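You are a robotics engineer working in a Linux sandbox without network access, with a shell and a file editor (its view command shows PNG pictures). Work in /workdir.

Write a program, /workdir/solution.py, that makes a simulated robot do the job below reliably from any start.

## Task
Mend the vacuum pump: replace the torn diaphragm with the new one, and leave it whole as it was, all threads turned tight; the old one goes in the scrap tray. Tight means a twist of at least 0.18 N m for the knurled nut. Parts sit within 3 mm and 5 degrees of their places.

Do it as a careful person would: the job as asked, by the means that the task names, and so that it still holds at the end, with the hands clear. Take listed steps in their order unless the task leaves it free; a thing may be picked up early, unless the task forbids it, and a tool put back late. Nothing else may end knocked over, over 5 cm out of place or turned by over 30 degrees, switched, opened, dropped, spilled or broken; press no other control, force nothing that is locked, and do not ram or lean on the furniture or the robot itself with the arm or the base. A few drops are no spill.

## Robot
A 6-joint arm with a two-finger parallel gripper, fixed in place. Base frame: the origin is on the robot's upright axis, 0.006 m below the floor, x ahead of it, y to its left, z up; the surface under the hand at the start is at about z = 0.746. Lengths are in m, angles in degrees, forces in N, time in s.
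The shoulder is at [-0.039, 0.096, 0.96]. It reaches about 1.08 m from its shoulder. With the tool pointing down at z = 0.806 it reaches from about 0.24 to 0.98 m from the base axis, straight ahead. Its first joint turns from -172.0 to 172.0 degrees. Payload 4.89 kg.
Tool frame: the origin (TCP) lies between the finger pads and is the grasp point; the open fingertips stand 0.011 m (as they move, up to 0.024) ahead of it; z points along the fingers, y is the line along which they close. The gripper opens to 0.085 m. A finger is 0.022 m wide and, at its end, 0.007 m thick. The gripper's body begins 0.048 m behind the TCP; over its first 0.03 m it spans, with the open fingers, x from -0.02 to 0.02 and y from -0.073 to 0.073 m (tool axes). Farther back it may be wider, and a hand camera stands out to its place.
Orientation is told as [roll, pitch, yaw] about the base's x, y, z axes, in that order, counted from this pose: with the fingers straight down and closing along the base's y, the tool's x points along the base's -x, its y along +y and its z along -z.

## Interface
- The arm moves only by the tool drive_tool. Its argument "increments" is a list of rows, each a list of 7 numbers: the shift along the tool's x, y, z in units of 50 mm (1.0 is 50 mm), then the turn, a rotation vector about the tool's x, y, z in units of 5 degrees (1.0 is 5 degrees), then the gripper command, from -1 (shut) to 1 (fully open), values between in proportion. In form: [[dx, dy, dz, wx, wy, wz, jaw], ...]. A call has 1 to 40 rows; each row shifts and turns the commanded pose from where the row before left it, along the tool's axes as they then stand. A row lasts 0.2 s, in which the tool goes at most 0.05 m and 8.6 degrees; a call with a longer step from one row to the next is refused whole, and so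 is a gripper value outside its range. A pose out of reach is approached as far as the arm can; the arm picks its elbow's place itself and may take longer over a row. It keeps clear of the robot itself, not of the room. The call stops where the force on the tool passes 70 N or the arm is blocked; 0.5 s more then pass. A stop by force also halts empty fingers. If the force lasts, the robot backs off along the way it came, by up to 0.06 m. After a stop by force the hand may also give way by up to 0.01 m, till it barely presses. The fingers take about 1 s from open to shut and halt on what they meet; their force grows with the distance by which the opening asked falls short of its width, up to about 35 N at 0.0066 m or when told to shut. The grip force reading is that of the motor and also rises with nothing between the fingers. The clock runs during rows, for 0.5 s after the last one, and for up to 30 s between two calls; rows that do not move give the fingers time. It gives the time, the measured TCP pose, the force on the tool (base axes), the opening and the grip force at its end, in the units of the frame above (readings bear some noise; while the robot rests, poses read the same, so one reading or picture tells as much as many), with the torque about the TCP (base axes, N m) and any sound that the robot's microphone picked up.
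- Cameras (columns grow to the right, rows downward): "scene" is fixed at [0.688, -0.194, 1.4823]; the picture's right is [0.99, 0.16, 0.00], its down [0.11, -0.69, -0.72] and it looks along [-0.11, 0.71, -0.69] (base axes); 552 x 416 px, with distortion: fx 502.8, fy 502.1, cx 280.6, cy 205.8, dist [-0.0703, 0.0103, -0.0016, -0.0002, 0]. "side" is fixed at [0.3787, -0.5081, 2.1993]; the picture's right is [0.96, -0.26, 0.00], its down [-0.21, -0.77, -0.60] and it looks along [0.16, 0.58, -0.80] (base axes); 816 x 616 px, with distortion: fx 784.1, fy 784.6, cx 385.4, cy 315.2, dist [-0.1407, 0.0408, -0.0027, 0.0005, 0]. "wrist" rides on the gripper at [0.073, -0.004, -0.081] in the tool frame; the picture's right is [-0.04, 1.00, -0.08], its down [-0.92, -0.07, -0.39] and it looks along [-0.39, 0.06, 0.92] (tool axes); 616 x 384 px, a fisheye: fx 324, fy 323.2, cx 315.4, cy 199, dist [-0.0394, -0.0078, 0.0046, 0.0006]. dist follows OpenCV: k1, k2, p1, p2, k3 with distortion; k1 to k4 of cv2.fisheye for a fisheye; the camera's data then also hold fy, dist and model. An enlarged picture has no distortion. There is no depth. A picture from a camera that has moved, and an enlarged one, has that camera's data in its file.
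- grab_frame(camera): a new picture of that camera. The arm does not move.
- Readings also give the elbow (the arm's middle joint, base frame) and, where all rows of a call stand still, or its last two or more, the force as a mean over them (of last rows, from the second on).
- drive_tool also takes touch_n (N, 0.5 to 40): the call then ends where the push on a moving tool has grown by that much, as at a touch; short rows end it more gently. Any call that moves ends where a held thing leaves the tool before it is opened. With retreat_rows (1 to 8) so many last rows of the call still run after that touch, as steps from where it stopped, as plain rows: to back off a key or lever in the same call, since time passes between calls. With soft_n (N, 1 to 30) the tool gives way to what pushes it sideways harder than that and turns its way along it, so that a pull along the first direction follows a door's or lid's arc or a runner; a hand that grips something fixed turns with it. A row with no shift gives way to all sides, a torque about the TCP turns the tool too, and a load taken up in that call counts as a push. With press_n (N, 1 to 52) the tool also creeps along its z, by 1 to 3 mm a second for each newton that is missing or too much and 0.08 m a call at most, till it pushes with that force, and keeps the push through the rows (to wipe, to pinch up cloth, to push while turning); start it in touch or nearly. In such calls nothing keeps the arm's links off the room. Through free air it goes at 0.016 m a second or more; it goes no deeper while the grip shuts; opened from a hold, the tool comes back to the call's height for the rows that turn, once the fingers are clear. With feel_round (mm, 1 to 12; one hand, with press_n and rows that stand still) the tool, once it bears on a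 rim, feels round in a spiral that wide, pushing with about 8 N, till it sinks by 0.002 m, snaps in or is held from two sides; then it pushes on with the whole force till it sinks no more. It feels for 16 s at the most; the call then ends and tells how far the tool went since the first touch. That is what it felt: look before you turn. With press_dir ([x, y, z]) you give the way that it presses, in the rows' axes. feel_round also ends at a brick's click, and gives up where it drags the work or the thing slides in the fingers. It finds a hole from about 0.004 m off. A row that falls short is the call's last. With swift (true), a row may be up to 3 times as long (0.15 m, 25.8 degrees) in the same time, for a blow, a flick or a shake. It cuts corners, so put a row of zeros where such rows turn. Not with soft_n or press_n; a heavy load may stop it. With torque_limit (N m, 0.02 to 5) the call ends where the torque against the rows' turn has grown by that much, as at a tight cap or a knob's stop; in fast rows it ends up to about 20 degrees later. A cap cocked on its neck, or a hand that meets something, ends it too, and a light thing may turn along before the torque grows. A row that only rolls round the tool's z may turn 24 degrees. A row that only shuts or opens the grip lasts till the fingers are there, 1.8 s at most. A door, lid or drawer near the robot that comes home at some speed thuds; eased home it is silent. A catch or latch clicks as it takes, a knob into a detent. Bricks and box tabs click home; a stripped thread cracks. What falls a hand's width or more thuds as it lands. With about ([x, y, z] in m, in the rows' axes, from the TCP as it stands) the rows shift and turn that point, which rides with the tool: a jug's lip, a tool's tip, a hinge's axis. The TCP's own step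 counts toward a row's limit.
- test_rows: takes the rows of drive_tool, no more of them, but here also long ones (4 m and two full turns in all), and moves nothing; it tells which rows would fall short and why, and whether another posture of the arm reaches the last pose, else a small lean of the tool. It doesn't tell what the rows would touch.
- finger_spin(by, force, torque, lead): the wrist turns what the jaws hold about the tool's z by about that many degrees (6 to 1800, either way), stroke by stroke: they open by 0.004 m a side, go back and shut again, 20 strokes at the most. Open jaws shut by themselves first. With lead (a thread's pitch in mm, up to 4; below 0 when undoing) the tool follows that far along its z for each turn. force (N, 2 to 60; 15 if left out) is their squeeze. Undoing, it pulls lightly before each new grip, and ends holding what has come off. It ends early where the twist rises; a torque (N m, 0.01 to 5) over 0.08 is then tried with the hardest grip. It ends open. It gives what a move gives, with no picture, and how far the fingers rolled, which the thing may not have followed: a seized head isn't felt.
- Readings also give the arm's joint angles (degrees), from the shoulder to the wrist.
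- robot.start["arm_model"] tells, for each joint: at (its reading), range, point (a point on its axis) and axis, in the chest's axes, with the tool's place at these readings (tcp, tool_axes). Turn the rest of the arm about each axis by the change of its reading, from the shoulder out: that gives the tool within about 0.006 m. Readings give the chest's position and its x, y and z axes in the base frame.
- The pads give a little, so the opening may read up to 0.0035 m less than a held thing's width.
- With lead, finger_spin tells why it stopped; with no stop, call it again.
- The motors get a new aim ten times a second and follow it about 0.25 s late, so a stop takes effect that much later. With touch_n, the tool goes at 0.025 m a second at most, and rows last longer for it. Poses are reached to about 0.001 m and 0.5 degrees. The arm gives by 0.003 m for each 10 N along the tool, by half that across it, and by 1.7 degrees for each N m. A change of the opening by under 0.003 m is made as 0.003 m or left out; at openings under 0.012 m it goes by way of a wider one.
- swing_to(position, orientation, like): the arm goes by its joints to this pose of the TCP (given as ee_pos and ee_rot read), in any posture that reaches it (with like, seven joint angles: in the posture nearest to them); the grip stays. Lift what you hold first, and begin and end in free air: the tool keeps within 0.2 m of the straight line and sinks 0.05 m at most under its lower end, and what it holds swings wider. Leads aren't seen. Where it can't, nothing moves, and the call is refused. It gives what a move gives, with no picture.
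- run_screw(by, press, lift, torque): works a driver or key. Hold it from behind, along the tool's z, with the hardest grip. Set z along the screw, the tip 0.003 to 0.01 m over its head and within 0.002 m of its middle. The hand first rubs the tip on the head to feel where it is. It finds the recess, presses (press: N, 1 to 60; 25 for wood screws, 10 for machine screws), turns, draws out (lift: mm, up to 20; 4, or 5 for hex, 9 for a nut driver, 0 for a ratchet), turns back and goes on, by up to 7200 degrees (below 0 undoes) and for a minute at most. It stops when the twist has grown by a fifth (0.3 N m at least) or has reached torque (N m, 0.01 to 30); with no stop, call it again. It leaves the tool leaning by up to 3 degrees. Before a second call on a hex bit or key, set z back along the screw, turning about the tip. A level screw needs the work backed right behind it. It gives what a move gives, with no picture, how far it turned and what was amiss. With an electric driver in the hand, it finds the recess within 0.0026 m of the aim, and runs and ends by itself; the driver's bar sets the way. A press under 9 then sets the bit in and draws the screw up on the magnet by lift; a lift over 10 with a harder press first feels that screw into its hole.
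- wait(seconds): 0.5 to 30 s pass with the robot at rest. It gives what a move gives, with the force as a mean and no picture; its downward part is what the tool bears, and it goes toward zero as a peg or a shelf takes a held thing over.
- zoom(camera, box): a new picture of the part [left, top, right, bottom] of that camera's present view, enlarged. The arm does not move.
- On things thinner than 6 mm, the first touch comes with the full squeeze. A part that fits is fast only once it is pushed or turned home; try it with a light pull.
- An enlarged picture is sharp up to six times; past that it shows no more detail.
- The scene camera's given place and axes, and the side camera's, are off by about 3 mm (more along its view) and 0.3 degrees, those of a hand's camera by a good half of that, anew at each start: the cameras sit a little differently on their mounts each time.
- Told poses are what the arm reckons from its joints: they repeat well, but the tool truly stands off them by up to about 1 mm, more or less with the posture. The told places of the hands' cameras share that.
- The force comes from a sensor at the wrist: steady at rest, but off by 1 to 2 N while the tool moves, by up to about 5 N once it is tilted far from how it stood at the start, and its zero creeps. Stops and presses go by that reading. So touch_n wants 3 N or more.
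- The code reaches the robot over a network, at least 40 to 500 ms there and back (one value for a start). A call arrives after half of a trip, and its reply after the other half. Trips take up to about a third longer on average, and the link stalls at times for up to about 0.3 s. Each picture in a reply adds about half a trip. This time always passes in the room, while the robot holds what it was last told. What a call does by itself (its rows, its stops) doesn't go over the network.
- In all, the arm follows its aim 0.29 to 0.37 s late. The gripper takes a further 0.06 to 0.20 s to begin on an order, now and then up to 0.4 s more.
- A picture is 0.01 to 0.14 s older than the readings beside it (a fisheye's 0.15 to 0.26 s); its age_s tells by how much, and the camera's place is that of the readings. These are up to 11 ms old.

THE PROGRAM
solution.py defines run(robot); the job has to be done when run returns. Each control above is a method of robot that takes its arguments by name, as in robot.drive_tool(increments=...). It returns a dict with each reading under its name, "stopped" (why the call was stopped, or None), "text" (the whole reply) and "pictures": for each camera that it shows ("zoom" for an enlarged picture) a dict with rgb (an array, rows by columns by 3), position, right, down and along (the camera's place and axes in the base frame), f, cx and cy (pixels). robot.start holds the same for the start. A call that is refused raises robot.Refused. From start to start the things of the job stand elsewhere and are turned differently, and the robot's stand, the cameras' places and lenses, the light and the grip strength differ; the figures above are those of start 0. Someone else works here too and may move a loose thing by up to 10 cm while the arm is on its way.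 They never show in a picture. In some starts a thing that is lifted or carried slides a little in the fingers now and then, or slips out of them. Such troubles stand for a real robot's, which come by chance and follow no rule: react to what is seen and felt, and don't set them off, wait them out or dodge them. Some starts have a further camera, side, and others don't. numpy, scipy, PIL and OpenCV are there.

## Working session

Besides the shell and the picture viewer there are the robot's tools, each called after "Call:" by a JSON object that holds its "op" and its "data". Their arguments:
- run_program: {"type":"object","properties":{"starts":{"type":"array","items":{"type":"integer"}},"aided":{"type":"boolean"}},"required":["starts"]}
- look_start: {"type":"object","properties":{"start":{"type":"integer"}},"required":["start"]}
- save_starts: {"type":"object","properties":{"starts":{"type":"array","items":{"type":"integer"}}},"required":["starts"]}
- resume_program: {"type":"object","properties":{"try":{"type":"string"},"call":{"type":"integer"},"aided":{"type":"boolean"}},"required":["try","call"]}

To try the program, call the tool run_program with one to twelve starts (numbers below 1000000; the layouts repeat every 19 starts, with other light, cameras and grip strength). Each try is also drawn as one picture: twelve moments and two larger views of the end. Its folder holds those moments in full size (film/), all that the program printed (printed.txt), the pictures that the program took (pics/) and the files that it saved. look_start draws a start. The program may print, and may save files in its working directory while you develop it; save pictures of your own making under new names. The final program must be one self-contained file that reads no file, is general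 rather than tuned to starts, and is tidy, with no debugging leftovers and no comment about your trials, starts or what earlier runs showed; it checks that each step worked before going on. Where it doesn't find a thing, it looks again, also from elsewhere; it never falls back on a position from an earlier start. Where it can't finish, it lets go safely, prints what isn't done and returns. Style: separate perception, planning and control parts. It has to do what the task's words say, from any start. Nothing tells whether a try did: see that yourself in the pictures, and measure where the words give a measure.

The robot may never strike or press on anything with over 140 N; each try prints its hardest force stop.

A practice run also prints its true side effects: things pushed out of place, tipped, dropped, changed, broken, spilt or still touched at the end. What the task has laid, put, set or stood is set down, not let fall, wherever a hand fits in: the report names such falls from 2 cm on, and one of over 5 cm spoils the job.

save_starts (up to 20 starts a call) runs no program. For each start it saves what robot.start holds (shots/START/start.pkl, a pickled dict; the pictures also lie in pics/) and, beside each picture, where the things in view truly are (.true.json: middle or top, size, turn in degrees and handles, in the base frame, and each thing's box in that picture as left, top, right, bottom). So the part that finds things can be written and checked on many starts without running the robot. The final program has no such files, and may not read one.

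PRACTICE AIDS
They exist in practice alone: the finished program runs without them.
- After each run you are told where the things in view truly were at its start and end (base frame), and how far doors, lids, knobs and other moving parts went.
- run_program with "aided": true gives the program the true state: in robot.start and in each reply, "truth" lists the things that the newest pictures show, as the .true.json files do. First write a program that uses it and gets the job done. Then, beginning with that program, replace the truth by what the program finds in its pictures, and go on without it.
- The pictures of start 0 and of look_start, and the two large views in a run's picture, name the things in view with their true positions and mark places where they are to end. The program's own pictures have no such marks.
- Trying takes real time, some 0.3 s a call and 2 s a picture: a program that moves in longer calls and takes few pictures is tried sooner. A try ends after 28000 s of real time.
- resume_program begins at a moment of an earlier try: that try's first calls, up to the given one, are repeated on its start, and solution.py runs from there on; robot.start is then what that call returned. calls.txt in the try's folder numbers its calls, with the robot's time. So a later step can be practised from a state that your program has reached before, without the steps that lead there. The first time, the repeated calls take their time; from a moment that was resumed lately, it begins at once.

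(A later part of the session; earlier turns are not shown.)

```bash
cd /workdir && cat src/3_vision.py src/4_finders.py
```

```text
# ======================================================================================
# Perception
# ======================================================================================

BENCH_Z = 0.746             # the bench's rough height, until it has been measured
LIKELY, CERTAIN = 0.55, 0.7     # values of Fit.support


class Fit(NamedTuple):
    """A body laid onto pictures."""

    merit: float            # ranks it among its rivals
    body: Body
    support: float = 0.0    # the share of its edges that the pictures confirm


def strongest(fits):
    return max(fits, key=lambda fit: fit.merit)


def distinct(fits, spacing):
    """The fits in order of merit, without those within spacing of a better one."""
    kept = []
    for fit in sorted(fits, key=lambda fit: -fit.merit)[:300]:
        if all(apart(fit.body.middle, other.body.middle) >= spacing for other in kept):
            kept.append(fit)
    return kept


class View:
    """A picture, its camera, and the hand and its load where they may hide part of it."""

    def __init__(self, picture, correction=None, hand=()):
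        self.rgb = picture["rgb"].astype(np.float32)
        axes = np.column_stack([picture[name] for name in ("right", "down", "along")])
        self.camera = Pose(np.asarray(picture["position"], float),
                           Rotation.from_matrix(axes).as_matrix())
        if correction is not None:
            self.camera = self.camera @ correction
        self.focal = np.array([picture["f"], picture.get("fy", picture["f"])])
        self.centre = np.array([picture["cx"], picture["cy"]])
        self.distortion = picture.get("dist")
        self.fisheye = picture.get("model") == "fisheye"
        self.size = np.array(self.rgb.shape[1::-1])
        self.hand = hand

    def project(self, points, camera=None):
        local = (camera or self.camera).local(np.asarray(points))
        if self.fisheye:
            angle = np.minimum(np.arctan2(length(local[..., :2]), local[..., 2]), 1.5)
            bent = angle * np.polyval([*self.distortion[3::-1], 1], angle ** 2)
            return unit(local[..., :2]) * bent[..., None] * self.focal + self.centre
        flat = local[..., :2] / np.maximum(local[..., 2:], 1e-4)
        if self.distortion is not None:
            k1, k2, p1, p2, k3 = self.distortion
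            x, y = np.clip(flat[..., 0], -1, 1), np.clip(flat[..., 1], -1, 1)
            r2 = x * x + y * y
            flat = flat * np.polyval([k3, k2, k1, 1], r2)[..., None] + np.stack(
                [2 * p1 * x * y + p2 * (r2 + 2 * x * x), p1 * (r2 + 2 * y * y) + 2 * p2 * x * y], -1)
        return flat * self.focal + self.centre

    def shows(self, pixels, margin=2):
        inside = np.all((pixels >= margin) & (pixels <= self.size - 1 - margin), axis=-1)
        if self.fisheye:
            inside &= length(pixels - self.size / 2) < 0.47 * self.size[0]
        return inside

    def pixel_size(self, points):
        return length(points - self.camera.position) / self.focal[0]

    @cached_property
    def slopes(self):
        smooth = cv2.GaussianBlur(self.rgb, (0, 0), 0.9)
        return [cv2.Sobel(smooth, cv2.CV_32F, *order, scale=1 / 8) for order in ((1, 0), (0, 1))]

    @cached_property
    def grain(self):
        """The slope that noise and texture alone give."""
        return max(0.3, float(np.median(np.hypot(*map(length, self.slopes))[::3, ::3])))

    @cached_property
    def cover(self):
        """For each pixel, the distance from which the hand hides things."""
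        cover = np.full(self.rgb.shape[:2], 9.0, np.float32)
        for hand in self.hand:
            for solid in hand.shape.solids:
                rim = replace(hand, shape=Shape((solid,))).outline
                rim = rim[self.camera.local(rim)[:, 2] > 0.015]
                if len(rim) > 2:
                    outline = cv2.convexHull(np.round(self.project(rim)).astype(np.int32))
                    patch = cv2.fillConvexPoly(np.zeros(cover.shape, np.uint8), outline, 1) > 0
                    cover[patch] = np.minimum(cover[patch], length(rim - self.camera.position).min())
        return cv2.erode(cover, np.ones((5, 5), np.uint8))

    def without(self, bodies):
        """The same view with the edges of known bodies blanked out."""
        view = copy(self)
        view.cover = self.cover.copy()
        for body in bodies:
            points, ways = self.visible_edges(body, bodies)
            ends = [self.project(body.pose.apply(body.scale * (points + side * ways)))
                    for side in (-2, 2)]
            width = int(1.6 * MM / self.pixel_size(body.middle)) + 2
            cv2.polylines(view.cover, list(np.stack(ends, 1).clip(-9999, 9999).round().astype(np.int32)),
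                          False, 0.0, width)
        return view

    def sees(self, points, camera=None):
        """Which points are in the picture and not covered."""
        pixels = self.project(points, camera)
        clear = sample(self.cover, pixels) > length(points - self.camera.position)
        return self.shows(pixels) & clear

    def visible_edges(self, body, others=()):
        """The body's edge points and directions, in its own frame, that can be seen."""
        eye = self.camera.position
        points, ways = body.shape.edges(body.local(eye))
        world = body.pose.apply(body.scale * points)
        keep = ~np.any([other.hides(world, eye) for other in (body, *others)], axis=0)
        return points[keep], ways[keep]

    def nearest_edges(self, pixels, normals, reach):
        """Offsets along the normals to the best edge near each pixel, and whether there is one."""
        offsets = np.arange(-np.ceil(reach) - 1, np.ceil(reach) + 1.1, 0.5)
        probes = pixels[:, None] + offsets[:, None] * normals[:, None]
        right, down = (sample(slope, probes) for slope in self.slopes)
        nx, ny = normals[:, 0, None, None], normals[:, 1, None, None]
        across, along = length(right * nx + down * ny), length(down * nx - right * ny)
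        before, here, after = across[:, :-2], across[:, 1:-1], across[:, 2:]
        peaks = (here >= before) & (here > after) & (here > 2.5 * self.grain)
        peaks &= here > 1.3 * along[:, 1:-1]
        merit = peaks * here / (here + 6 * self.grain) * np.exp(-(offsets[1:-1] / reach) ** 2)
        best = np.arange(len(pixels)), merit.argmax(axis=1)
        bend = np.minimum(before[best] - 2 * here[best] + after[best], -1e-6)
        found = merit[best] > 0
        return offsets[1:-1][best[1]] + found * 0.25 * (before[best] - after[best]) / bend, found


def sample(image, pixels):
    where = np.clip(pixels, -5, 5000).astype(np.float32)
    if where.ndim == 2:
        return sample(image, where[None])[0] if len(where) else image[0, :0]
    return cv2.remap(image, where, None, cv2.INTER_LINEAR, borderMode=cv2.BORDER_REPLICATE)


def fit_edges(views, arrange, spread, reach, others=(), remount=None):
    """Adjust values until the edges of the bodies arrange(values) lie on the pictures' edges.

    spread tells how far from zero each value may be expected, reach how far off the edges may
    be at first; remount(values), if given, corrects the cameras along the way.
    Returns the values and the fit of the first body, with the merit and support of them all.
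    """
    spread = np.asarray(spread, float)
    values = np.zeros(len(spread))

    def camera_of(view, at):
        return view.camera @ remount(at) if remount else view.camera

    def along_normals(at):
        bodies = arrange(at)
        return np.concatenate([
            (view.project(bodies[k].pose.apply(bodies[k].scale * points), camera_of(view, at))
             * normals).sum(axis=1) for view, k, points, normals in probes])

    for reach in [*np.geomspace(reach, 0.7 * MM, 5), 0.7 * MM]:
        bodies, probes, results = arrange(values), [], []
        for view, (k, body) in product(views, enumerate(bodies)):
            points, ways = view.visible_edges(body, [*bodies[:k], *bodies[k + 1:], *others])
            camera, world = camera_of(view, values), body.pose.apply(body.scale * points)
            seen = view.sees(world, camera)
            if seen.sum() < 8:
                continue
            pixels = view.project(world[seen], camera)
            ahead = view.project(world[seen] + 1e-4 * ways[seen] @ body.pose.axes.T, camera)
            normals = unit(ahead - pixels) @ [[0, 1], [-1, 0]]
            pixel = view.pixel_size(world[seen]).mean()
            window = max(reach / pixel, 1.5)
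            offsets, found = view.nearest_edges(pixels, normals, window)
            probes.append((view, k, points[seen], normals))
            results.append([offsets, found, np.full(len(found), window)])
        if not probes:
            return values, Fit(0.0, bodies[0])
        offsets, found, window = np.hstack(results)
        now = along_normals(values)
        slope = np.column_stack([(along_normals(values + 0.01 * step) - now) / 0.01
                                 for step in np.diag(spread)])
        change = np.zeros(len(spread))
        for _ in range(6):
            miss = (offsets - slope @ change) / (0.45 * window)
            weighted = slope.T * (found / (1 + miss ** 2) ** 2 / (0.7 * window) ** 2)
            change = np.linalg.solve(weighted @ slope + np.eye(len(spread)),
                                     weighted @ offsets - values / np.maximum(spread, 1e-12))
        values = values + change * spread
    confirmed = float(np.sum((found > 0) & (np.abs(miss) < 1.5)))
    return values, Fit(2 * confirmed - len(found), arrange(values)[0], confirmed / max(len(found), 100))


def nudged(body, values):
    """The body shifted by values[:3], turned by values[3:6] and grown by values[6]."""
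    pose = Pose(body.position + values[:3], turn(values[3:6]) @ body.pose.axes)
    return Body(body.shape, pose, body.scale * (1 + values[6]))


def refine(views, body, reach, others=(), rise=MM, lean=0.0, grow=0.0):
    """Fit a body that is roughly in place."""
    return fit_edges(views, lambda values: [nudged(body, values)],
                     [2 * reach, 2 * reach, rise, lean, lean, 5.0, grow], reach, others)[1]


class Plan:
    """A picture redrawn as seen from straight above, true to scale at one height."""

    def __init__(self, view, centre, radius, cell):
        self.view, self.centre, self.cell = view, np.asarray(centre, float), cell
        self.half = int(np.ceil(radius / cell))
        steps = np.arange(-self.half, self.half + 1) * cell
        self.points = self.centre + steps[None, :, None] * X + steps[:, None, None] * Y
        blur = max(0.3, 0.45 * cell / view.pixel_size(self.centre))
        self.rgb = sample(cv2.GaussianBlur(view.rgb, (0, 0), blur), view.project(self.points))
        self.seen = view.sees(self.points)

    def cells(self, points):
        """Column and row at which points of any height appear."""
        eye = self.view.camera.position
        onto = eye + (points - eye) * ((self.centre[2] - eye[2]) / (points[..., 2:] - eye[2]))
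        return (onto - self.centre)[..., :2] / self.cell + self.half

    @cached_property
    def edge_ways(self):
        """Edge directions as doubled-angle vectors, of length near 1 on every clear edge."""
        right, down = (cv2.Sobel(self.rgb, cv2.CV_32F, *order) for order in ((1, 0), (0, 1)))
        power = (right ** 2 + down ** 2).sum(axis=2)
        floor = 8 * max(np.percentile(power[self.seen], 40), 10) if self.seen.any() else 1
        doubled = np.dstack([(right ** 2 - down ** 2).sum(axis=2), 2 * (right * down).sum(axis=2)])
        doubled *= (self.seen / (power + floor))[..., None]
        return cv2.GaussianBlur(doubled.astype(np.float32), (0, 0), 0.8)

    def match(self, body, radius, others=()):
        """Slide the body sideways to where its edges agree best with the picture's."""
        points, ways = self.view.visible_edges(body, others)
        if len(points) < 20:
            return Fit(0.0, body)
        world = body.pose.apply(body.scale * points)
        cells = self.cells(world)
        dx, dy = unit(self.cells(world + 1e-4 * ways @ body.pose.axes.T) - cells).T
        cells = np.round(cells).astype(int)
        low, span, slide = cells.min(axis=0), np.ptp(cells, axis=0) + 1, int(radius / self.cell) + 1
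        template = np.zeros((span[1], span[0], 2), np.float32)
        np.add.at(template, (cells[:, 1] - low[1], cells[:, 0] - low[0]),
                  np.column_stack([dy * dy - dx * dx, -2 * dx * dy]) / len(cells))
        window = cv2.warpAffine(self.edge_ways, np.column_stack([np.eye(2), slide - low]),
                                tuple(map(int, span + 2 * slide)), flags=cv2.INTER_NEAREST)
        _, merit, _, best = cv2.minMaxLoc(cv2.matchTemplate(window, template, cv2.TM_CCORR))
        shift = np.append(np.subtract(best, slide) * self.cell, 0)
        return Fit(merit, body.shifted(shift))

    def blobs(self, mask, thinnest):
        """The points of each patch of the mask that is at least so thick."""
        size = max(3, int(thinnest / self.cell) | 1)
        filled = ndimage.binary_fill_holes(mask & self.seen)
        solid = cv2.morphologyEx(filled.astype(np.uint8), cv2.MORPH_OPEN,
                                 cv2.getStructuringElement(cv2.MORPH_ELLIPSE, (size, size)))
        count, labels = cv2.connectedComponents(solid)
        return [self.points[labels == label] for label in range(1, count)]


def is_blue(rgb, ratio=1.5):
    return rgb[..., 2] + 5 > ratio * (rgb[..., 0] + 5)


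def is_red(rgb, ratio=1.65):
    return rgb[..., 0] + 5 > ratio * (rgb[..., 1] + 5)


def has_colour(view, body, colour):
    inner = body.middle + 0.7 * (body.outline - body.middle)
    inner = inner[view.sees(inner)]
    if len(inner) < 10:
        return False
    rgb = np.median(sample(view.rgb, view.project(inner)), axis=0)
    grey = not is_blue(rgb, 1.25) and not is_red(rgb)
    return {"blue": is_blue(rgb, 1.25), "brown": is_red(rgb, 1.15), "steel": grey,
            "black": rgb.mean() < 0.7 * np.percentile(view.rgb.mean(axis=2), 85)}[colour]


def match_pump(plan, guess, radius):
    """The best match of the whole pump near a guess, either way round and in any size."""
    return strongest(
        plan.match(Body(WHOLE_PUMP, Pose(guess.position, turn(UP, guess.yaw + back + yaw)),
                        size * MM), radius)
        for back, yaw, size in product((0, 180), (-6, -3, 0, 3, 6), (0.9, 0.95, 1, 1.05, 1.1)))


def pump_candidates(view):
    """Places within the arm's reach that look like the pump, the likeliest first."""
    ahead = np.array([0.3, 0.0, BENCH_Z])
    plan = Plan(view, ahead, 1.15, 3 * MM)
    spots = [spot for spot in grid(ahead, 0.9, 0.13)
             if 0.35 < length(spot[:2]) < 1.0 and view.shows(view.project(spot), 25)]
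    rough = [plan.match(Body(WHOLE_PUMP, Pose(spot, turn(UP, yaw))), 0.075)
             for spot in spots for yaw in range(0, 360, 10)]
    fine = [match_pump(plan, fit.body, 0.04) for fit in distinct(rough, 0.08)[:8]]
    return [fit.body for fit in distinct(fine, 0.12)]


def confirm_pump(view, guess):
    """The pump as an enlarged picture shows it near the guess, or None."""
    rough = match_pump(Plan(view, guess.middle, 0.25, 1.5 * MM), guess, 0.05)
    fit = refine([view], rough.body, 4 * MM, grow=0.03)
    return fit.body if fit.support > LIKELY else None


def fit_pump(views, guess):
    """Fit the assembled pump and the hand camera's mounting to pictures from several sides."""
    def arrange(values):
        pump = nudged(replace(guess, shape=PUMP), values)
        nuts = [pump.carrying(NUT, x, y, TOP_Z + slack)
                for (x, y), slack in zip(STUDS, values[7:9])]
        return [pump, pump.carrying(HEAD, z=DECK_Z), *nuts]

    def remount(values):
        return Pose(values[9:12], turn(values[12:15]))

    spread = [5 * MM, 5 * MM, 20 * MM, 0, 0, 3, 0.03, 2, 2, 2 * MM, 2 * MM, 3 * MM, 0.3, 0.3, 0.3]
    values, fit = fit_edges(views, arrange, spread, 5 * MM, remount=remount)
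    return fit, remount(values)


def gauge_pump(views, guess):
    """The pump and the camera's correction; the first picture leaves the guess's distance open."""
    sight = guess.position - views[0].camera.position
    fit, correction = max((fit_pump(views, nudged(guess, [*(share * sight), 0, 0, 0, share]))
                           for share in (-0.05, -0.025, 0, 0.025, 0.05)),
                          key=lambda result: result[0].merit)
    if fit.support < LIKELY:
        raise Mishap("its shape does not fit the pictures")
    return fit.body, correction


def tray_shape(wide, deep):
    x, y, wall = wide / 2, deep / 2, 4
    return Shape((Box((-x, x), (-y, y), (0, TRAY_FLOOR)),
                  *(Box((side * x, side * (x - wall)), (-y, y), (0, TRAY_RIM)) for side in (-1, 1)),
                  *(Box((-x, x), (side * y, side * (y - wall)), (0, TRAY_RIM)) for side in (-1, 1))))


def trays_in(view, centre, radius):
    """Red rectangles of a tray's size."""
    plan = Plan(view, centre + TRAY_RIM * MM * UP, radius, 2 * MM)
    rectangles = [cv2.minAreaRect((patch[:, :2] / MM).astype(np.float32))
                  for patch in plan.blobs(is_red(plan.rgb), 0.025)]
    return [Body(tray_shape(*sides), Pose(at_height(MM * np.array(middle), centre[2]), turn(UP, yaw)))
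            for middle, sides, yaw in rectangles if 65 < min(sides) and max(sides) < 165]


def blue_discs_in(view, pump, radius):
    """Blue patches of a diaphragm's size, other than the pump's blue plate."""
    plan = Plan(view, pump.at(0, 0, 7), radius, 2 * MM)
    disc = pump.carrying(DIAPHRAGM)
    return [disc.lying(np.eye(3), at_height(patch.mean(axis=0), pump.position[2]))
            for patch in plan.blobs(is_blue(plan.rgb), 0.018)
            if 0.026 < np.ptp(patch, axis=0).max() < 0.075
            and pump.distance(patch.mean(axis=0)) > 0.012]


def agreed(sightings, tolerance):
    """Bodies that two or more pictures put in one place; printed ones shift with the viewpoint."""
    def votes(body):
        return sum(any(apart(body.position, other.position) < tolerance for other in bodies)
                   for bodies in sightings)

    fits = [Fit(votes(body), body) for bodies in reversed(sightings) for body in bodies]
    return [fit.body for fit in distinct(fits, 2 * tolerance) if fit.merit > 1]


def bare_bench(view, centre):
    """Points of the bench that the picture shows empty, and how far the bare top reaches round each."""
    plan = Plan(view, centre, 0.4, 3 * MM)
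    shade = np.log(cv2.GaussianBlur(plan.rgb, (0, 0), 0.8) + 12)
    slope = np.hypot(*(length(cv2.Sobel(shade, cv2.CV_32F, *order, scale=1 / 8))
                       for order in ((1, 0), (0, 1))))
    labels, _ = ndimage.label(ndimage.binary_opening(plan.seen & (slope < 0.045), iterations=3))
    near = (labels > 0) & (length(plan.points - centre) < 0.22)
    if not near.any():
        raise Trouble("no bare bench is in view")
    smooth = labels == np.bincount(labels[near]).argmax()
    shaded = ndimage.binary_fill_holes(smooth) & (labels == 0) & (slope < 0.085) & plan.seen
    bare = smooth | shaded
    return plan.points[bare], plan.cell * ndimage.distance_transform_edt(bare)[bare]


@dataclass(eq=False)
class Part:
    name: str
    colour: str
    home: Body              # its place in the assembled pump
    body: Body              # where it was last seen, put or lost
    lost: bool = False
    settled: bool = False   # last set down by the hand, not fallen
    tight: bool = False
    missed: list = field(default_factory=list)      # grasps that did not get hold of it

    @property
    def over_home(self):
        return apart(self.body.middle, self.home.middle) < 2.5 * MM and self.body.tilt < 8

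    @property
    def at_home(self):
        turned = self.body.shape is HEAD and abs(wrap(self.body.yaw - self.home.yaw)) > 4
        raised = self.body.position[2] - self.home.position[2] > 2 * MM
        return self.over_home and self.body.tilt < 4 and not turned and not raised


class Bench:
    """What is known to be on the bench."""

    def __init__(self, pump):
        def fitted(name, colour, body):
            return Part(name, colour, body, body)

        self.pump, self.z = pump, pump.position[2]
        self.nuts = [fitted(f"{side} nut", "steel", pump.carrying(NUT, x, y, TOP_Z))
                     for side, (x, y) in zip(("motor-side", "hose-side"), STUDS)]
        self.head = fitted("pump head", "black", pump.carrying(HEAD, z=DECK_Z))
        self.torn = fitted("torn diaphragm", "brown", pump.carrying(DIAPHRAGM, z=SEAT_Z))
        self.new = Part("new diaphragm", "blue", self.torn.home, None)
        self.tray = None
        self.bare_spots, self.bare_reach = np.zeros((0, 3)), np.zeros(0)

    def bodies(self, but=None):
        parts = [part.body for part in (*self.nuts, self.head, self.torn, self.new)
                 if part is not but and not part.lost]
        return [body for body in (self.pump, self.tray, *parts) if body is not None]

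    def floors(self, part, centre, radius):
        """The level tops round a point on which a part may lie, each a centre and a radius."""
        tops = [self.pump.at(0, 0, DECK_Z)]
        if part is not self.head:
            tops = [self.head.body.top] + tops * (not self.head.at_home)
        return [(at_height(centre, self.z), radius),
                *((top, 0.05) for top in tops if apart(centre, top) < radius + 0.05)]

    def bears(self, part, body):
        """Whether a part could lie so: neither floating nor sunk into something."""
        over_bench = body.foot[2] - self.z
        gap = min(other.distance(body.outline).min() for other in self.bodies(part))
        return over_bench > -3 * MM and gap > -10 * MM and (over_bench < 6 * MM or gap < 3 * MM)

    def in_tray(self, part):
        limits = self.tray.shape.outline.max(axis=0) - [12, 12, 0]
        return bool(np.all(np.abs(self.tray.local(part.body.middle)) < limits))


# How a part may lean, each way as an axis, an angle and the step between yaws that look different.
LYING = {HEAD: [(Y, 0, 8), (Y, 180, 10), (Y, -90, 15), (X, 90, 10), (X, -90, 10)],
         NUT: [(Y, 0, 360), (Y, 180, 360), (Y, 90, 20), (Y, 66, 20)],
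         DIAPHRAGM: [(Y, 0, 360), (Y, 180, 360), (Y, 138, 20), (Y, 25, 40), (Y, 90, 20)]}
PROPPED = {HEAD: [(axis, quarter + lean, 12) for axis in (X, Y)
                  for quarter in (0, 90, 180, 270) for lean in (22, 45, 68)],
           NUT: [(Y, lean, 20) for lean in (22, 45, 112, 135, 158)],
           DIAPHRAGM: [(Y, lean, 20) for lean in (45, 68, 112, 160)]}


def attitudes(axis, lean, step):
    return [turn(UP, yaw) @ turn(axis, lean) for yaw in range(0, 360, step)]


class PartFinder:
    """Looks for one part in pictures of the same place taken from different sides."""

    def __init__(self, views, bench, part):
        self.bench, self.part, self.others = bench, part, bench.bodies(part)
        self.views = [view.without(self.others) for view in views]
        self.size = part.home.radius

    def plan(self, view, centre, radius):
        return Plan(view, centre, radius + 3 * self.size, max(self.size / 40, 0.8 * MM))

    def confirm(self, guess):
        """Fit a rough pose to all the pictures at once."""
        fit = refine(self.views, guess, 2 * MM, self.others, rise=4 * MM)
        leaning = refine(self.views, fit.body, 2 * MM, self.others, rise=4 * MM, lean=6.0)
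        if leaning.support > fit.support + 0.1:
            fit = leaning
        coloured = any(has_colour(view, fit.body, self.part.colour) for view in self.views)
        return fit if coloured and self.bench.bears(self.part, fit.body) else Fit(-np.inf, fit.body)

    def near(self, guess):
        """The part, if it lies just as guessed or only a little to one side."""
        return strongest(
            self.confirm(self.plan(view, guess.middle, 0.02).match(guess, 0.02, self.others).body)
            for view in self.views)

    def places(self, centre, radius):
        """Spots round a point where one of the pictures shows something like the part."""
        body, spacing = self.part.home, 0.04 + self.size
        for view, (floor, reach) in product(self.views, self.bench.floors(self.part, centre, radius)):
            plan = self.plan(view, floor + 0.012 * UP, reach)
            rough = [plan.match(body.lying(axes, spot), 0.6 * spacing)
                     for spot in grid(floor, reach, spacing)
                     for way in LYING[body.shape] for axes in attitudes(*way)]
            for fit in distinct(rough, self.size)[:4]:
                yield plan, at_height(fit.body.middle, floor[2])

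    def around(self, centre, radius):
        """The part's likely poses round a point, however it lies, the best first."""
        body, places = self.part.home, list(self.places(centre, radius))
        fits = [self.confirm(body.shifted(rise * MM * UP)) for rise in (0, 4, 8, 12)]
        for ways in (LYING[body.shape], PROPPED[body.shape]):
            for plan, spot in places:
                matches = [strongest(plan.match(body.lying(axes, spot), self.size, self.others)
                                     for axes in attitudes(*way)) for way in ways]
                fits += [self.confirm(match.body) for match in distinct(matches, 0)[:5]]
            if strongest(fits).support > CERTAIN:
                break
        return [fit for fit in distinct(fits, self.size) if fit.support > LIKELY]


def fit_load(view, tool, load):
    """Where a held part sits now, in the tool's frame; it can slide and swing between the pads."""
    def fit_from(start):
        def arrange(values):
            body = nudged(start, values)
            return [body.moved(tool @ body.pose)]

        return fit_edges([view], arrange, [3 * MM, MM, 1.5 * MM, 0.3, 1.8, 0.5, 0], 3 * MM)[1]

    fit = fit_from(load)
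    if fit.support < CERTAIN:
        fit = strongest(fit_from(nudged(load, [x * MM, 0, z * MM, 0, swing, 0, 0]))
                        for x, z, swing in product((0, -5, 5), (0, 5), (0, -12, 12)))
    return fit.body.moved(tool.inverse() @ fit.body.pose) if fit.support > LIKELY else None


class Eyes:
    """Takes the pictures, and knows how the camera sits on the hand."""

    def __init__(self, robot, hand):
        self.robot, self.hand = robot, hand
        self.lenses = {name: View(picture) for name, picture in robot.start["pictures"].items()}
        self.fixed = sorted(set(self.lenses) - {"wrist"})
        self.mount = hand.pose.inverse() @ self.lenses["wrist"].camera
        self.correction = Pose(np.zeros(3), np.eye(3))

    def view(self, camera, picture):
        if camera in self.fixed:
            return View(picture)
        return View(picture, self.correction, [hand_body(self.hand.pose, self.hand.opening)])

    def frame(self, camera="wrist"):
        return self.view(camera, self.robot.grab_frame(camera=camera)["pictures"][camera])

    def close_up(self, point, radius, camera="wrist"):
        lens = self.lenses[camera]
        place = lens.camera if camera in self.fixed else self.hand.pose @ self.mount
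        half = lens.focal[0] * np.arctan(radius / length(point - place.position))
        half = min(half, lens.size.min() / 2 - 2)
        middle = np.clip(lens.project(point, place), half, lens.size - half)
        box = [int(edge) for edge in (*(middle - half), *(middle + half))]
        return self.view(camera, self.robot.zoom(camera=camera, box=box)["pictures"]["zoom"])

    def raise_camera(self, rise):
        """Take the hand camera to sit that much farther back from the fingertips."""
        self.correction = self.correction.shifted(-rise * self.mount.axes[2])
```

```bash
cd /workdir && cat src/5_planning.py src/6_control.py
```

```text
# ======================================================================================
# Planning
# ======================================================================================

CARRY_HEIGHT = 0.17         # over the bench, with a load clear of the pump
SURVEY_HEIGHT = 0.345       # over the bench, with the fingers clear of the cards that stand on it
UPRIGHT = 40.0              # a part that leans more has to be turned over
LEANS = (0, -15, 15, -30, 30)       # of the hand, about the line along which it closes
TURN_FROM, TURN_BY = -28.0, 88.0    # the hand's lean before it turns a part over, and its full swing


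class Hold(NamedTuple):
    """Where the pads can bear on a part as it lies."""

    point: np.ndarray
    width: float
    lines: list             # along which the fingers may close
    floor: float            # the height that the fingertips have to stay above
    side: np.ndarray        # the side to bring up next


class Grasp(NamedTuple):
    pose: Pose
    width: float
    lean: float = 0.0

    @property
    def opening(self):
        return opening_for(self.width)

    def resembles(self, other):
        _, across, along = np.diag(self.pose.axes.T @ other.pose.axes)
        return misfit(self.pose, other.pose)[0] < 0.01 and abs(across) > 0.9 and along > 0.98


def opening_for(width):
    return 1.15 * width + 0.012


def righting(direction):
    """The least turn that brings a direction upright."""
    return Rotation.align_vectors([UP], [direction])[0].as_matrix()


def hold_on_head(body):
    """A head on its back or its side is stood on its blunt end before it is laid down."""
    x, y, z = body.pose.axes.T
    across, width = (z, 24) if abs(y[2]) > 0.7 else (y, 52)
    if body.tilt < UPRIGHT:
        point, side = (0, 0, 14), z
    elif body.tilt < 130 and across is y:
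        point, side = (20 * np.sign(x[2]), 0, 16), z
    else:
        point, side = (20, 0, 12), x
    return Hold(body.at(*point), width * body.scale, [across, -across], body.foot[2], side)


def hold_on(body):
    if body.shape is HEAD:
        return hold_on_head(body)
    axis, floor = body.pose.axes[:, 2], body.foot[2]
    if body.shape is NUT:
        height, width = (14 if body.tilt < UPRIGHT else 16.5), 24.5
    elif body.tilt < UPRIGHT:
        height, width, floor = 14, 14, body.at(0, 0, 8)[2]
    else:
        height, width = 3.5, 40
    level = turn(UP, heading(axis)) @ Y
    lines = [turn(axis, angle) @ level for angle in range(0, 360, 15)]
    return Hold(body.at(0, 0, height), width * body.scale,
                [line for line in lines if abs(line[2]) < 0.55], floor, axis)


def pinch(tips, width, axes):
    """The hand's pose with its fingertips, that far apart, at a point."""
    return Pose(tips - tip_reach(width) * axes[:, 2], axes)


def grasps(body, leans=LEANS):
    """The ways to take a part from above."""
    hold = hold_on(body)
    up = body.pose.axes[:, 2] if 5 < body.tilt < UPRIGHT else UP
    for across, lean in product(hold.lines, leans):
        if abs(across[2]) < 0.09:
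            across = unit(at_height(across, 0))
        ahead = unit(np.cross(up, across))
        square = np.column_stack([ahead, across, np.cross(ahead, across)])
        axes = square @ turn(Y, lean)
        tips = hold.point + 4.5 * MM * axes[:, 2]
        lowest = tips[2] - np.abs(axes[2, :2]) @ [12 * MM, opening_for(hold.width) / 2 + 8 * MM]
        tips = tips - np.clip(hold.floor - lowest, 0, 7 * MM) * square[:, 2]
        yield Grasp(pinch(tips, hold.width, axes), hold.width, lean)


def turning_grasps(body):
    """Grasps of a fallen part, each with the hand's axes once it has brought the next side up."""
    side = hold_on(body).side
    angle = min(np.degrees(np.arccos(np.clip(side[2], -1, 1))), TURN_BY)
    for grasp in grasps(body, [TURN_FROM]):
        across = grasp.pose.axes[:, 1]
        if abs(across[2]) < 0.2 and (turn(across, angle) @ side)[2] > side[2] + 0.1:
            yield grasp, grasp.pose.axes @ turn(Y, angle)


def release_pose(load, axes, spot):
    """The hand's pose, with these axes, at which its load rests on the spot."""
    return load.lying(axes @ load.pose.axes, spot).pose @ load.pose.inverse()


def upright_releases(load, spot, yaw):
    """The hand's poses that stand its load on the spot; the pump head is also turned to yaw."""
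    axes = righting(POINTING_DOWN @ load.pose.axes[:, 2]) @ POINTING_DOWN
    yaws = [yaw - heading(axes @ load.pose.axes[:, 0])] if load.shape is HEAD else range(0, 360, 15)
    return [release_pose(load, turn(UP, yaw) @ axes, spot) for yaw in yaws]


class Planner:
    """Finds room on the bench for the hand and for the parts that it sets down."""

    def __init__(self, bench):
        self.bench, self.centre = bench, bench.pump.position
        self.along, across = bench.pump.pose.axes.T[:2]
        self.away = across * np.sign(across @ self.centre)
        self.facing = heading(self.away)    # the yaw that keeps the camera on the robot's side

    def depth(self, point):
        """How far a point lies behind the pump, as the robot sees it."""
        return (point - self.centre) @ self.away

    def clearance(self, pose, opening, part):
        hand = hand_body(pose, opening)
        outline = hand.outline
        return min(min(body.distance(outline).min(), hand.distance(body.outline).min())
                   for body in self.bench.bodies(part))

    def merit(self, pose, opening, part):
        """Room for the hand counts first, then keeping its camera off the back of the bench."""
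        room = self.clearance(pose, opening, part)
        turned = abs(wrap(tool_yaw(pose) - self.facing + 5))
        return (min(room, 0.012) + 10 * min(room - MM, 0)
                - 0.002 * turned / 90 - 0.02 * (turned > 110))

    def best_grasp(self, part, body):
        """The hand leans only where it has to, and does not try again what has failed."""
        def merit(grasp):
            slant = length(grasp.pose.axes[:2, 2])
            return (self.merit(grasp.pose, grasp.opening, part)
                    - 0.012 * bool(grasp.lean) - 0.02 * slant - 0.5 * max(slant - 0.6, 0)
                    - 0.02 * abs(grasp.pose.axes[2, 1])
                    - 0.03 * sum(map(grasp.resembles, part.missed)))

        return max(grasps(body), key=merit)

    def best_release(self, part, poses, opening):
        return max(poses, key=lambda pose: self.merit(pose, opening, part))

    def way_out(self, part, grasp):
        """Where shut fingers can press on a hemmed-in part, and the shift that frees the grasp."""
        yaws = range(0, 360, 15)
        presses = [pinch(part.body.top, 0.0, hand_down(yaw) @ turn(Y, lean))
                   for yaw, lean in product(yaws, LEANS[:3])]
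        press = max(presses, key=lambda pose: self.merit(pose, 0.0, part) - 0.2 * pose.axes[2, 2])
        shift = max((0.04 * turn(UP, yaw) @ X for yaw in yaws),
                    key=lambda shift: self.clearance(grasp.pose.shifted(shift), grasp.opening, part))
        return press, shift

    def route_height(self, *ends):
        """Cards stand along the back of the bench; places among them are reached from above."""
        far = any(self.depth(end) > 0.13 and apart(end, self.centre) > 0.23 for end in ends)
        return self.bench.z + (SURVEY_HEIGHT if far else CARRY_HEIGHT)

    def lookout(self, point):
        """A pose high over a point, kept off the wall and the robot."""
        point = point - max(self.depth(point) - 0.2, 0) * self.away
        point = point * np.clip(length(point[:2]), 0.38, 0.88) / length(point[:2])
        return Pose(at_height(point, self.bench.z + SURVEY_HEIGHT), hand_down(self.facing))

    def viewpoints(self, part, body, opening):
        """A high and a low pose from which the hand's camera has a part in plain sight."""
        def in_sight(swing):
            eye = body.top + 0.2 * UP + 0.1 * hand_down(yaw + swing)[:, 0]
            hidden = [other.hides(body.outline, eye) for other in self.bench.bodies(part)]
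            return -np.any(hidden, axis=0).mean() - abs(swing) / 600

        yaw = tool_yaw(self.best_grasp(part, body).pose)
        axes = hand_down(yaw + max((0, -90, 90, 180), key=in_sight))
        for height, ahead in ((0.16, 0.06), (0.07, 0.012)):
            pose = Pose(body.top + height * UP - ahead * axes[:, 0], axes)
            while self.clearance(pose, opening, part) < 0.01:
                pose = pose.shifted(0.01 * UP)
            yield pose

    def free_spots(self, part):
        """Places between the pump and the robot where a part can be set down, the best first."""
        spots = self.bench.bare_spots
        gaps = [body.distance(spots + 3 * MM * UP) for body in self.bench.bodies(part)]
        room = np.min([self.bench.bare_reach, *gaps], axis=0)
        handy = self.centre - 0.13 * self.away
        cost = length(spots - handy) + 10 * np.maximum(part.home.radius + 0.035 - room, 0)
        usable = ((room > part.home.radius + 0.005) & (self.depth(spots) < -0.08)
                  & (length(spots[:, :2]) > 0.33))
        chosen = []
        while usable.any() and len(chosen) < 8:
            chosen.append(spots[usable][cost[usable].argmin()])
            usable &= length(spots - chosen[-1]) > 0.05
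        if not chosen:
            raise Trouble(f"there is no room on the bench for the {part.name}")
        return chosen

    def turning_room(self, part, spot, yaw):
        """The hand's clearance while it tilts over a spot; it must tilt across the arm's plane."""
        if abs(abs(wrap(yaw - heading(spot))) - 90) > 20 or self.depth(spot) > -0.07:
            return -1.0
        place = at_height(spot, self.bench.z + 0.025)
        return min(self.clearance(Pose(place, hand_down(yaw) @ turn(Y, lean)), 0.06, part)
                   for lean in (TURN_FROM, TURN_FROM + TURN_BY))

    def turn_in_place(self, part):
        """A grasp and the hand's later axes that turn a part where it lies, if there is room to."""
        def room(move):
            return self.turning_room(part, part.body.middle, tool_yaw(move[0].pose))

        move = max(turning_grasps(part.body), key=room, default=None)
        on_bench = part.body.foot[2] < self.bench.z + 0.01
        fresh = move and not any(map(move[0].resembles, part.missed))
        return move if fresh and on_bench and room(move) > 0.01 else None

    def turning_place(self, part):
        """The spot and the hand's yaw with the most room to turn a part over."""
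        places = [(spot, heading(spot) + side) for spot in self.free_spots(part) for side in (-90, 90)]
        return max(places, key=lambda place: min(self.turning_room(part, *place), 0.04))


# ======================================================================================
# Control
# ======================================================================================

WIDEST = 0.085
BRISK, SLOW, GENTLE = 0.035, 0.004, 0.0016      # metres in one row
SWING = 8.0                                     # degrees in one row
STILL = np.zeros(6)
PITCH = 1.0                 # of the studs' thread, in millimetres
TIGHTENING, PROOF = 0.3, 0.25   # the twist that nuts are given, and tested with, in N m


class Hand:
    """Moves the gripper by steps from where it reads, and keeps track of what it holds."""

    def __init__(self, robot):
        self.robot, self.reading = robot, robot.start
        self.gap = self.opening     # the opening asked for
        self.load = None            # the body held, in the tool's frame
        self.load_width = 0.0

    @property
    def pose(self):
        turned = Rotation.from_euler("xyz", self.reading["ee_rot"], degrees=True).as_matrix()
        return Pose(np.array(self.reading["ee_pos"], float), turned @ POINTING_DOWN)

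    @property
    def opening(self):
        return self.reading["opening"]

    @property
    def stop(self):
        return self.reading["stopped"] or ""

    @property
    def carried(self):
        return self.load.moved(self.pose @ self.load.pose)

    def drive(self, steps, **limits):
        """Run the steps until one is stopped."""
        jaw = float(np.clip(2 * self.gap / WIDEST - 1, -1, 1))
        rows = [[*map(float, step), jaw] for step in steps]
        for first in range(0, len(rows), 40):
            self.reading = self.robot.drive_tool(increments=rows[first:first + 40], **limits)
            if self.load and (self.opening < 0.4 * self.load_width or "left the tool" in self.stop):
                body, self.load = self.carried, None
                raise Dropped(body)
            if self.stop:
                break

    def spin_to(self, goal):
        """The turn about the upright that reaches a pose and keeps the wrist within its range."""
        swing = wrap(heading(goal.position) - heading(self.pose.position))
        wrist = self.reading["joint angles"][-1] + swing
        return wrist - wrap(wrist - (tool_yaw(goal) - tool_yaw(self.pose)))

    def steps_to(self, goal, stride):
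        start, spin = self.pose, self.spin_to(goal)
        shift = goal.position - start.position
        lean = turn_vector((turn(UP, spin) @ start.axes).T @ goal.axes)
        count = int(max(length(shift) / stride, (abs(spin) + length(lean)) / SWING)) + 1
        poses = [Pose(start.position + share * shift,
                      turn(UP, share * spin) @ start.axes @ turn(lean, share))
                 for share in np.linspace(0, 1, count + 1)]
        steps = [before.inverse() @ after for before, after in zip(poses, poses[1:])]
        return [[*step.position / 0.05, *turn_vector(step.axes) / 5] for step in steps]

    def move(self, goal, stride=BRISK, **limits):
        """Go straight through free air and come to rest."""
        self.drive([*self.steps_to(goal, stride), STILL, STILL], **limits)
        if self.stop:
            raise Mishap(f"the arm was stopped ({self.stop})")

    def creep(self, goal, stride=SLOW):
        """Move where something might be in the way, ready to stop at a touch."""
        self.move(goal, stride, touch_n=10.0)

    def rise(self, height, stride=BRISK):
        self.move(self.pose.shifted(height * UP), stride)

    def travel(self, goal, height):
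        """Go to a pose; unless it is close by, up to the height first, then over and down."""
        low = goal.position[2] < height - 0.005
        if apart(goal.position, self.pose.position) > 0.025 or misfit(self.pose, goal)[1] > 10:
            if self.pose.position[2] < height - 0.005:
                self.move(self.pose.at_height(height))
            if low:
                self.move(goal.at_height(height))
        (self.creep if low else self.move)(goal)

    def settle(self, goal):
        """Take out what is left of the way to a pose."""
        for _ in range(4):
            off, askew = misfit(self.pose, goal)
            if apart(self.pose.position, goal.position) < 0.45 * MM and off < 1.5 * MM and askew < 0.6:
                return
            self.move(goal)
        if misfit(self.pose, goal)[0] > 3 * MM:
            raise Mishap("the arm does not reach there")

    def feel_to(self, goal, force=4.0, stride=GENTLE):
        """Go straight to a pose; tells whether something was met, twice over, on the way."""
        left = np.inf
        for _ in range(6):
            self.drive(self.steps_to(goal, stride), touch_n=force)
            before, left = left, self.pose.position[2] - goal.position[2]
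            if not self.stop or before - left < 0.7 * MM:
                break
            stride = GENTLE
        return bool(self.stop)

    def feel_down(self, z, stride=GENTLE):
        return self.feel_to(self.pose.at_height(z), stride=stride)

    def feel_in(self):
        """Feel round for the hole or the stud under the load, and push the load on."""
        self.drive([STILL] * 3, press_n=10, feel_round=3)

    def drag(self, shift):
        """Slide along what is under the fingertips."""
        self.drive([STILL] * 3 + self.steps_to(self.pose.shifted(shift), GENTLE), press_n=8)

    def open(self, gap):
        if self.load or abs(gap - self.opening) > 3 * MM:
            self.gap, self.load = gap, None
            self.drive([STILL])

    def grip(self, body, width):
        self.gap = 0.0
        self.drive([STILL])
        if not width - 5 * MM < self.opening < width + 3 * MM:
            raise Mishap("the fingers did not close on it")
        self.load, self.load_width = body.moved(self.pose.inverse() @ body.pose), width

    def spin(self, stud, direction, torque):
        """Centre the hand on a stud and give its nut a run of strokes, on (1) or off (-1)."""
        self.settle(Pose(at_height(stud, self.pose.position[2]), hand_down(tool_yaw(self.pose))))
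        self.reading = self.robot.finger_spin(by=1800 * direction, lead=PITCH * direction,
                                              force=25, torque=torque)
        self.gap, self.load = self.opening, None

    def unscrew(self, stud):
        """Turn a nut until it comes off in the fingers."""
        for _ in range(7):
            self.spin(stud, -1, 1.0)
            if "come off" in self.stop:
                return
        raise Mishap("it does not come off its thread")

    def screw_on(self, stud):
        """Turn a nut until the twist has risen."""
        for _ in range(6):
            self.spin(stud, 1, TIGHTENING)
            if "torque asked" in self.stop:
                return
        raise Mishap("it does not run down its thread")

    def stands_twist(self):
        """Whether the nut between the fingers stands the test twist without turning on."""
        gap, self.gap = self.gap, 0.0
        self.drive([STILL])
        self.drive([[0, 0, 0, 0, 0, 0.3]] * 40, torque_limit=PROOF)
        stands = "torque grew" in self.stop
        self.open(gap)
        return stands
```

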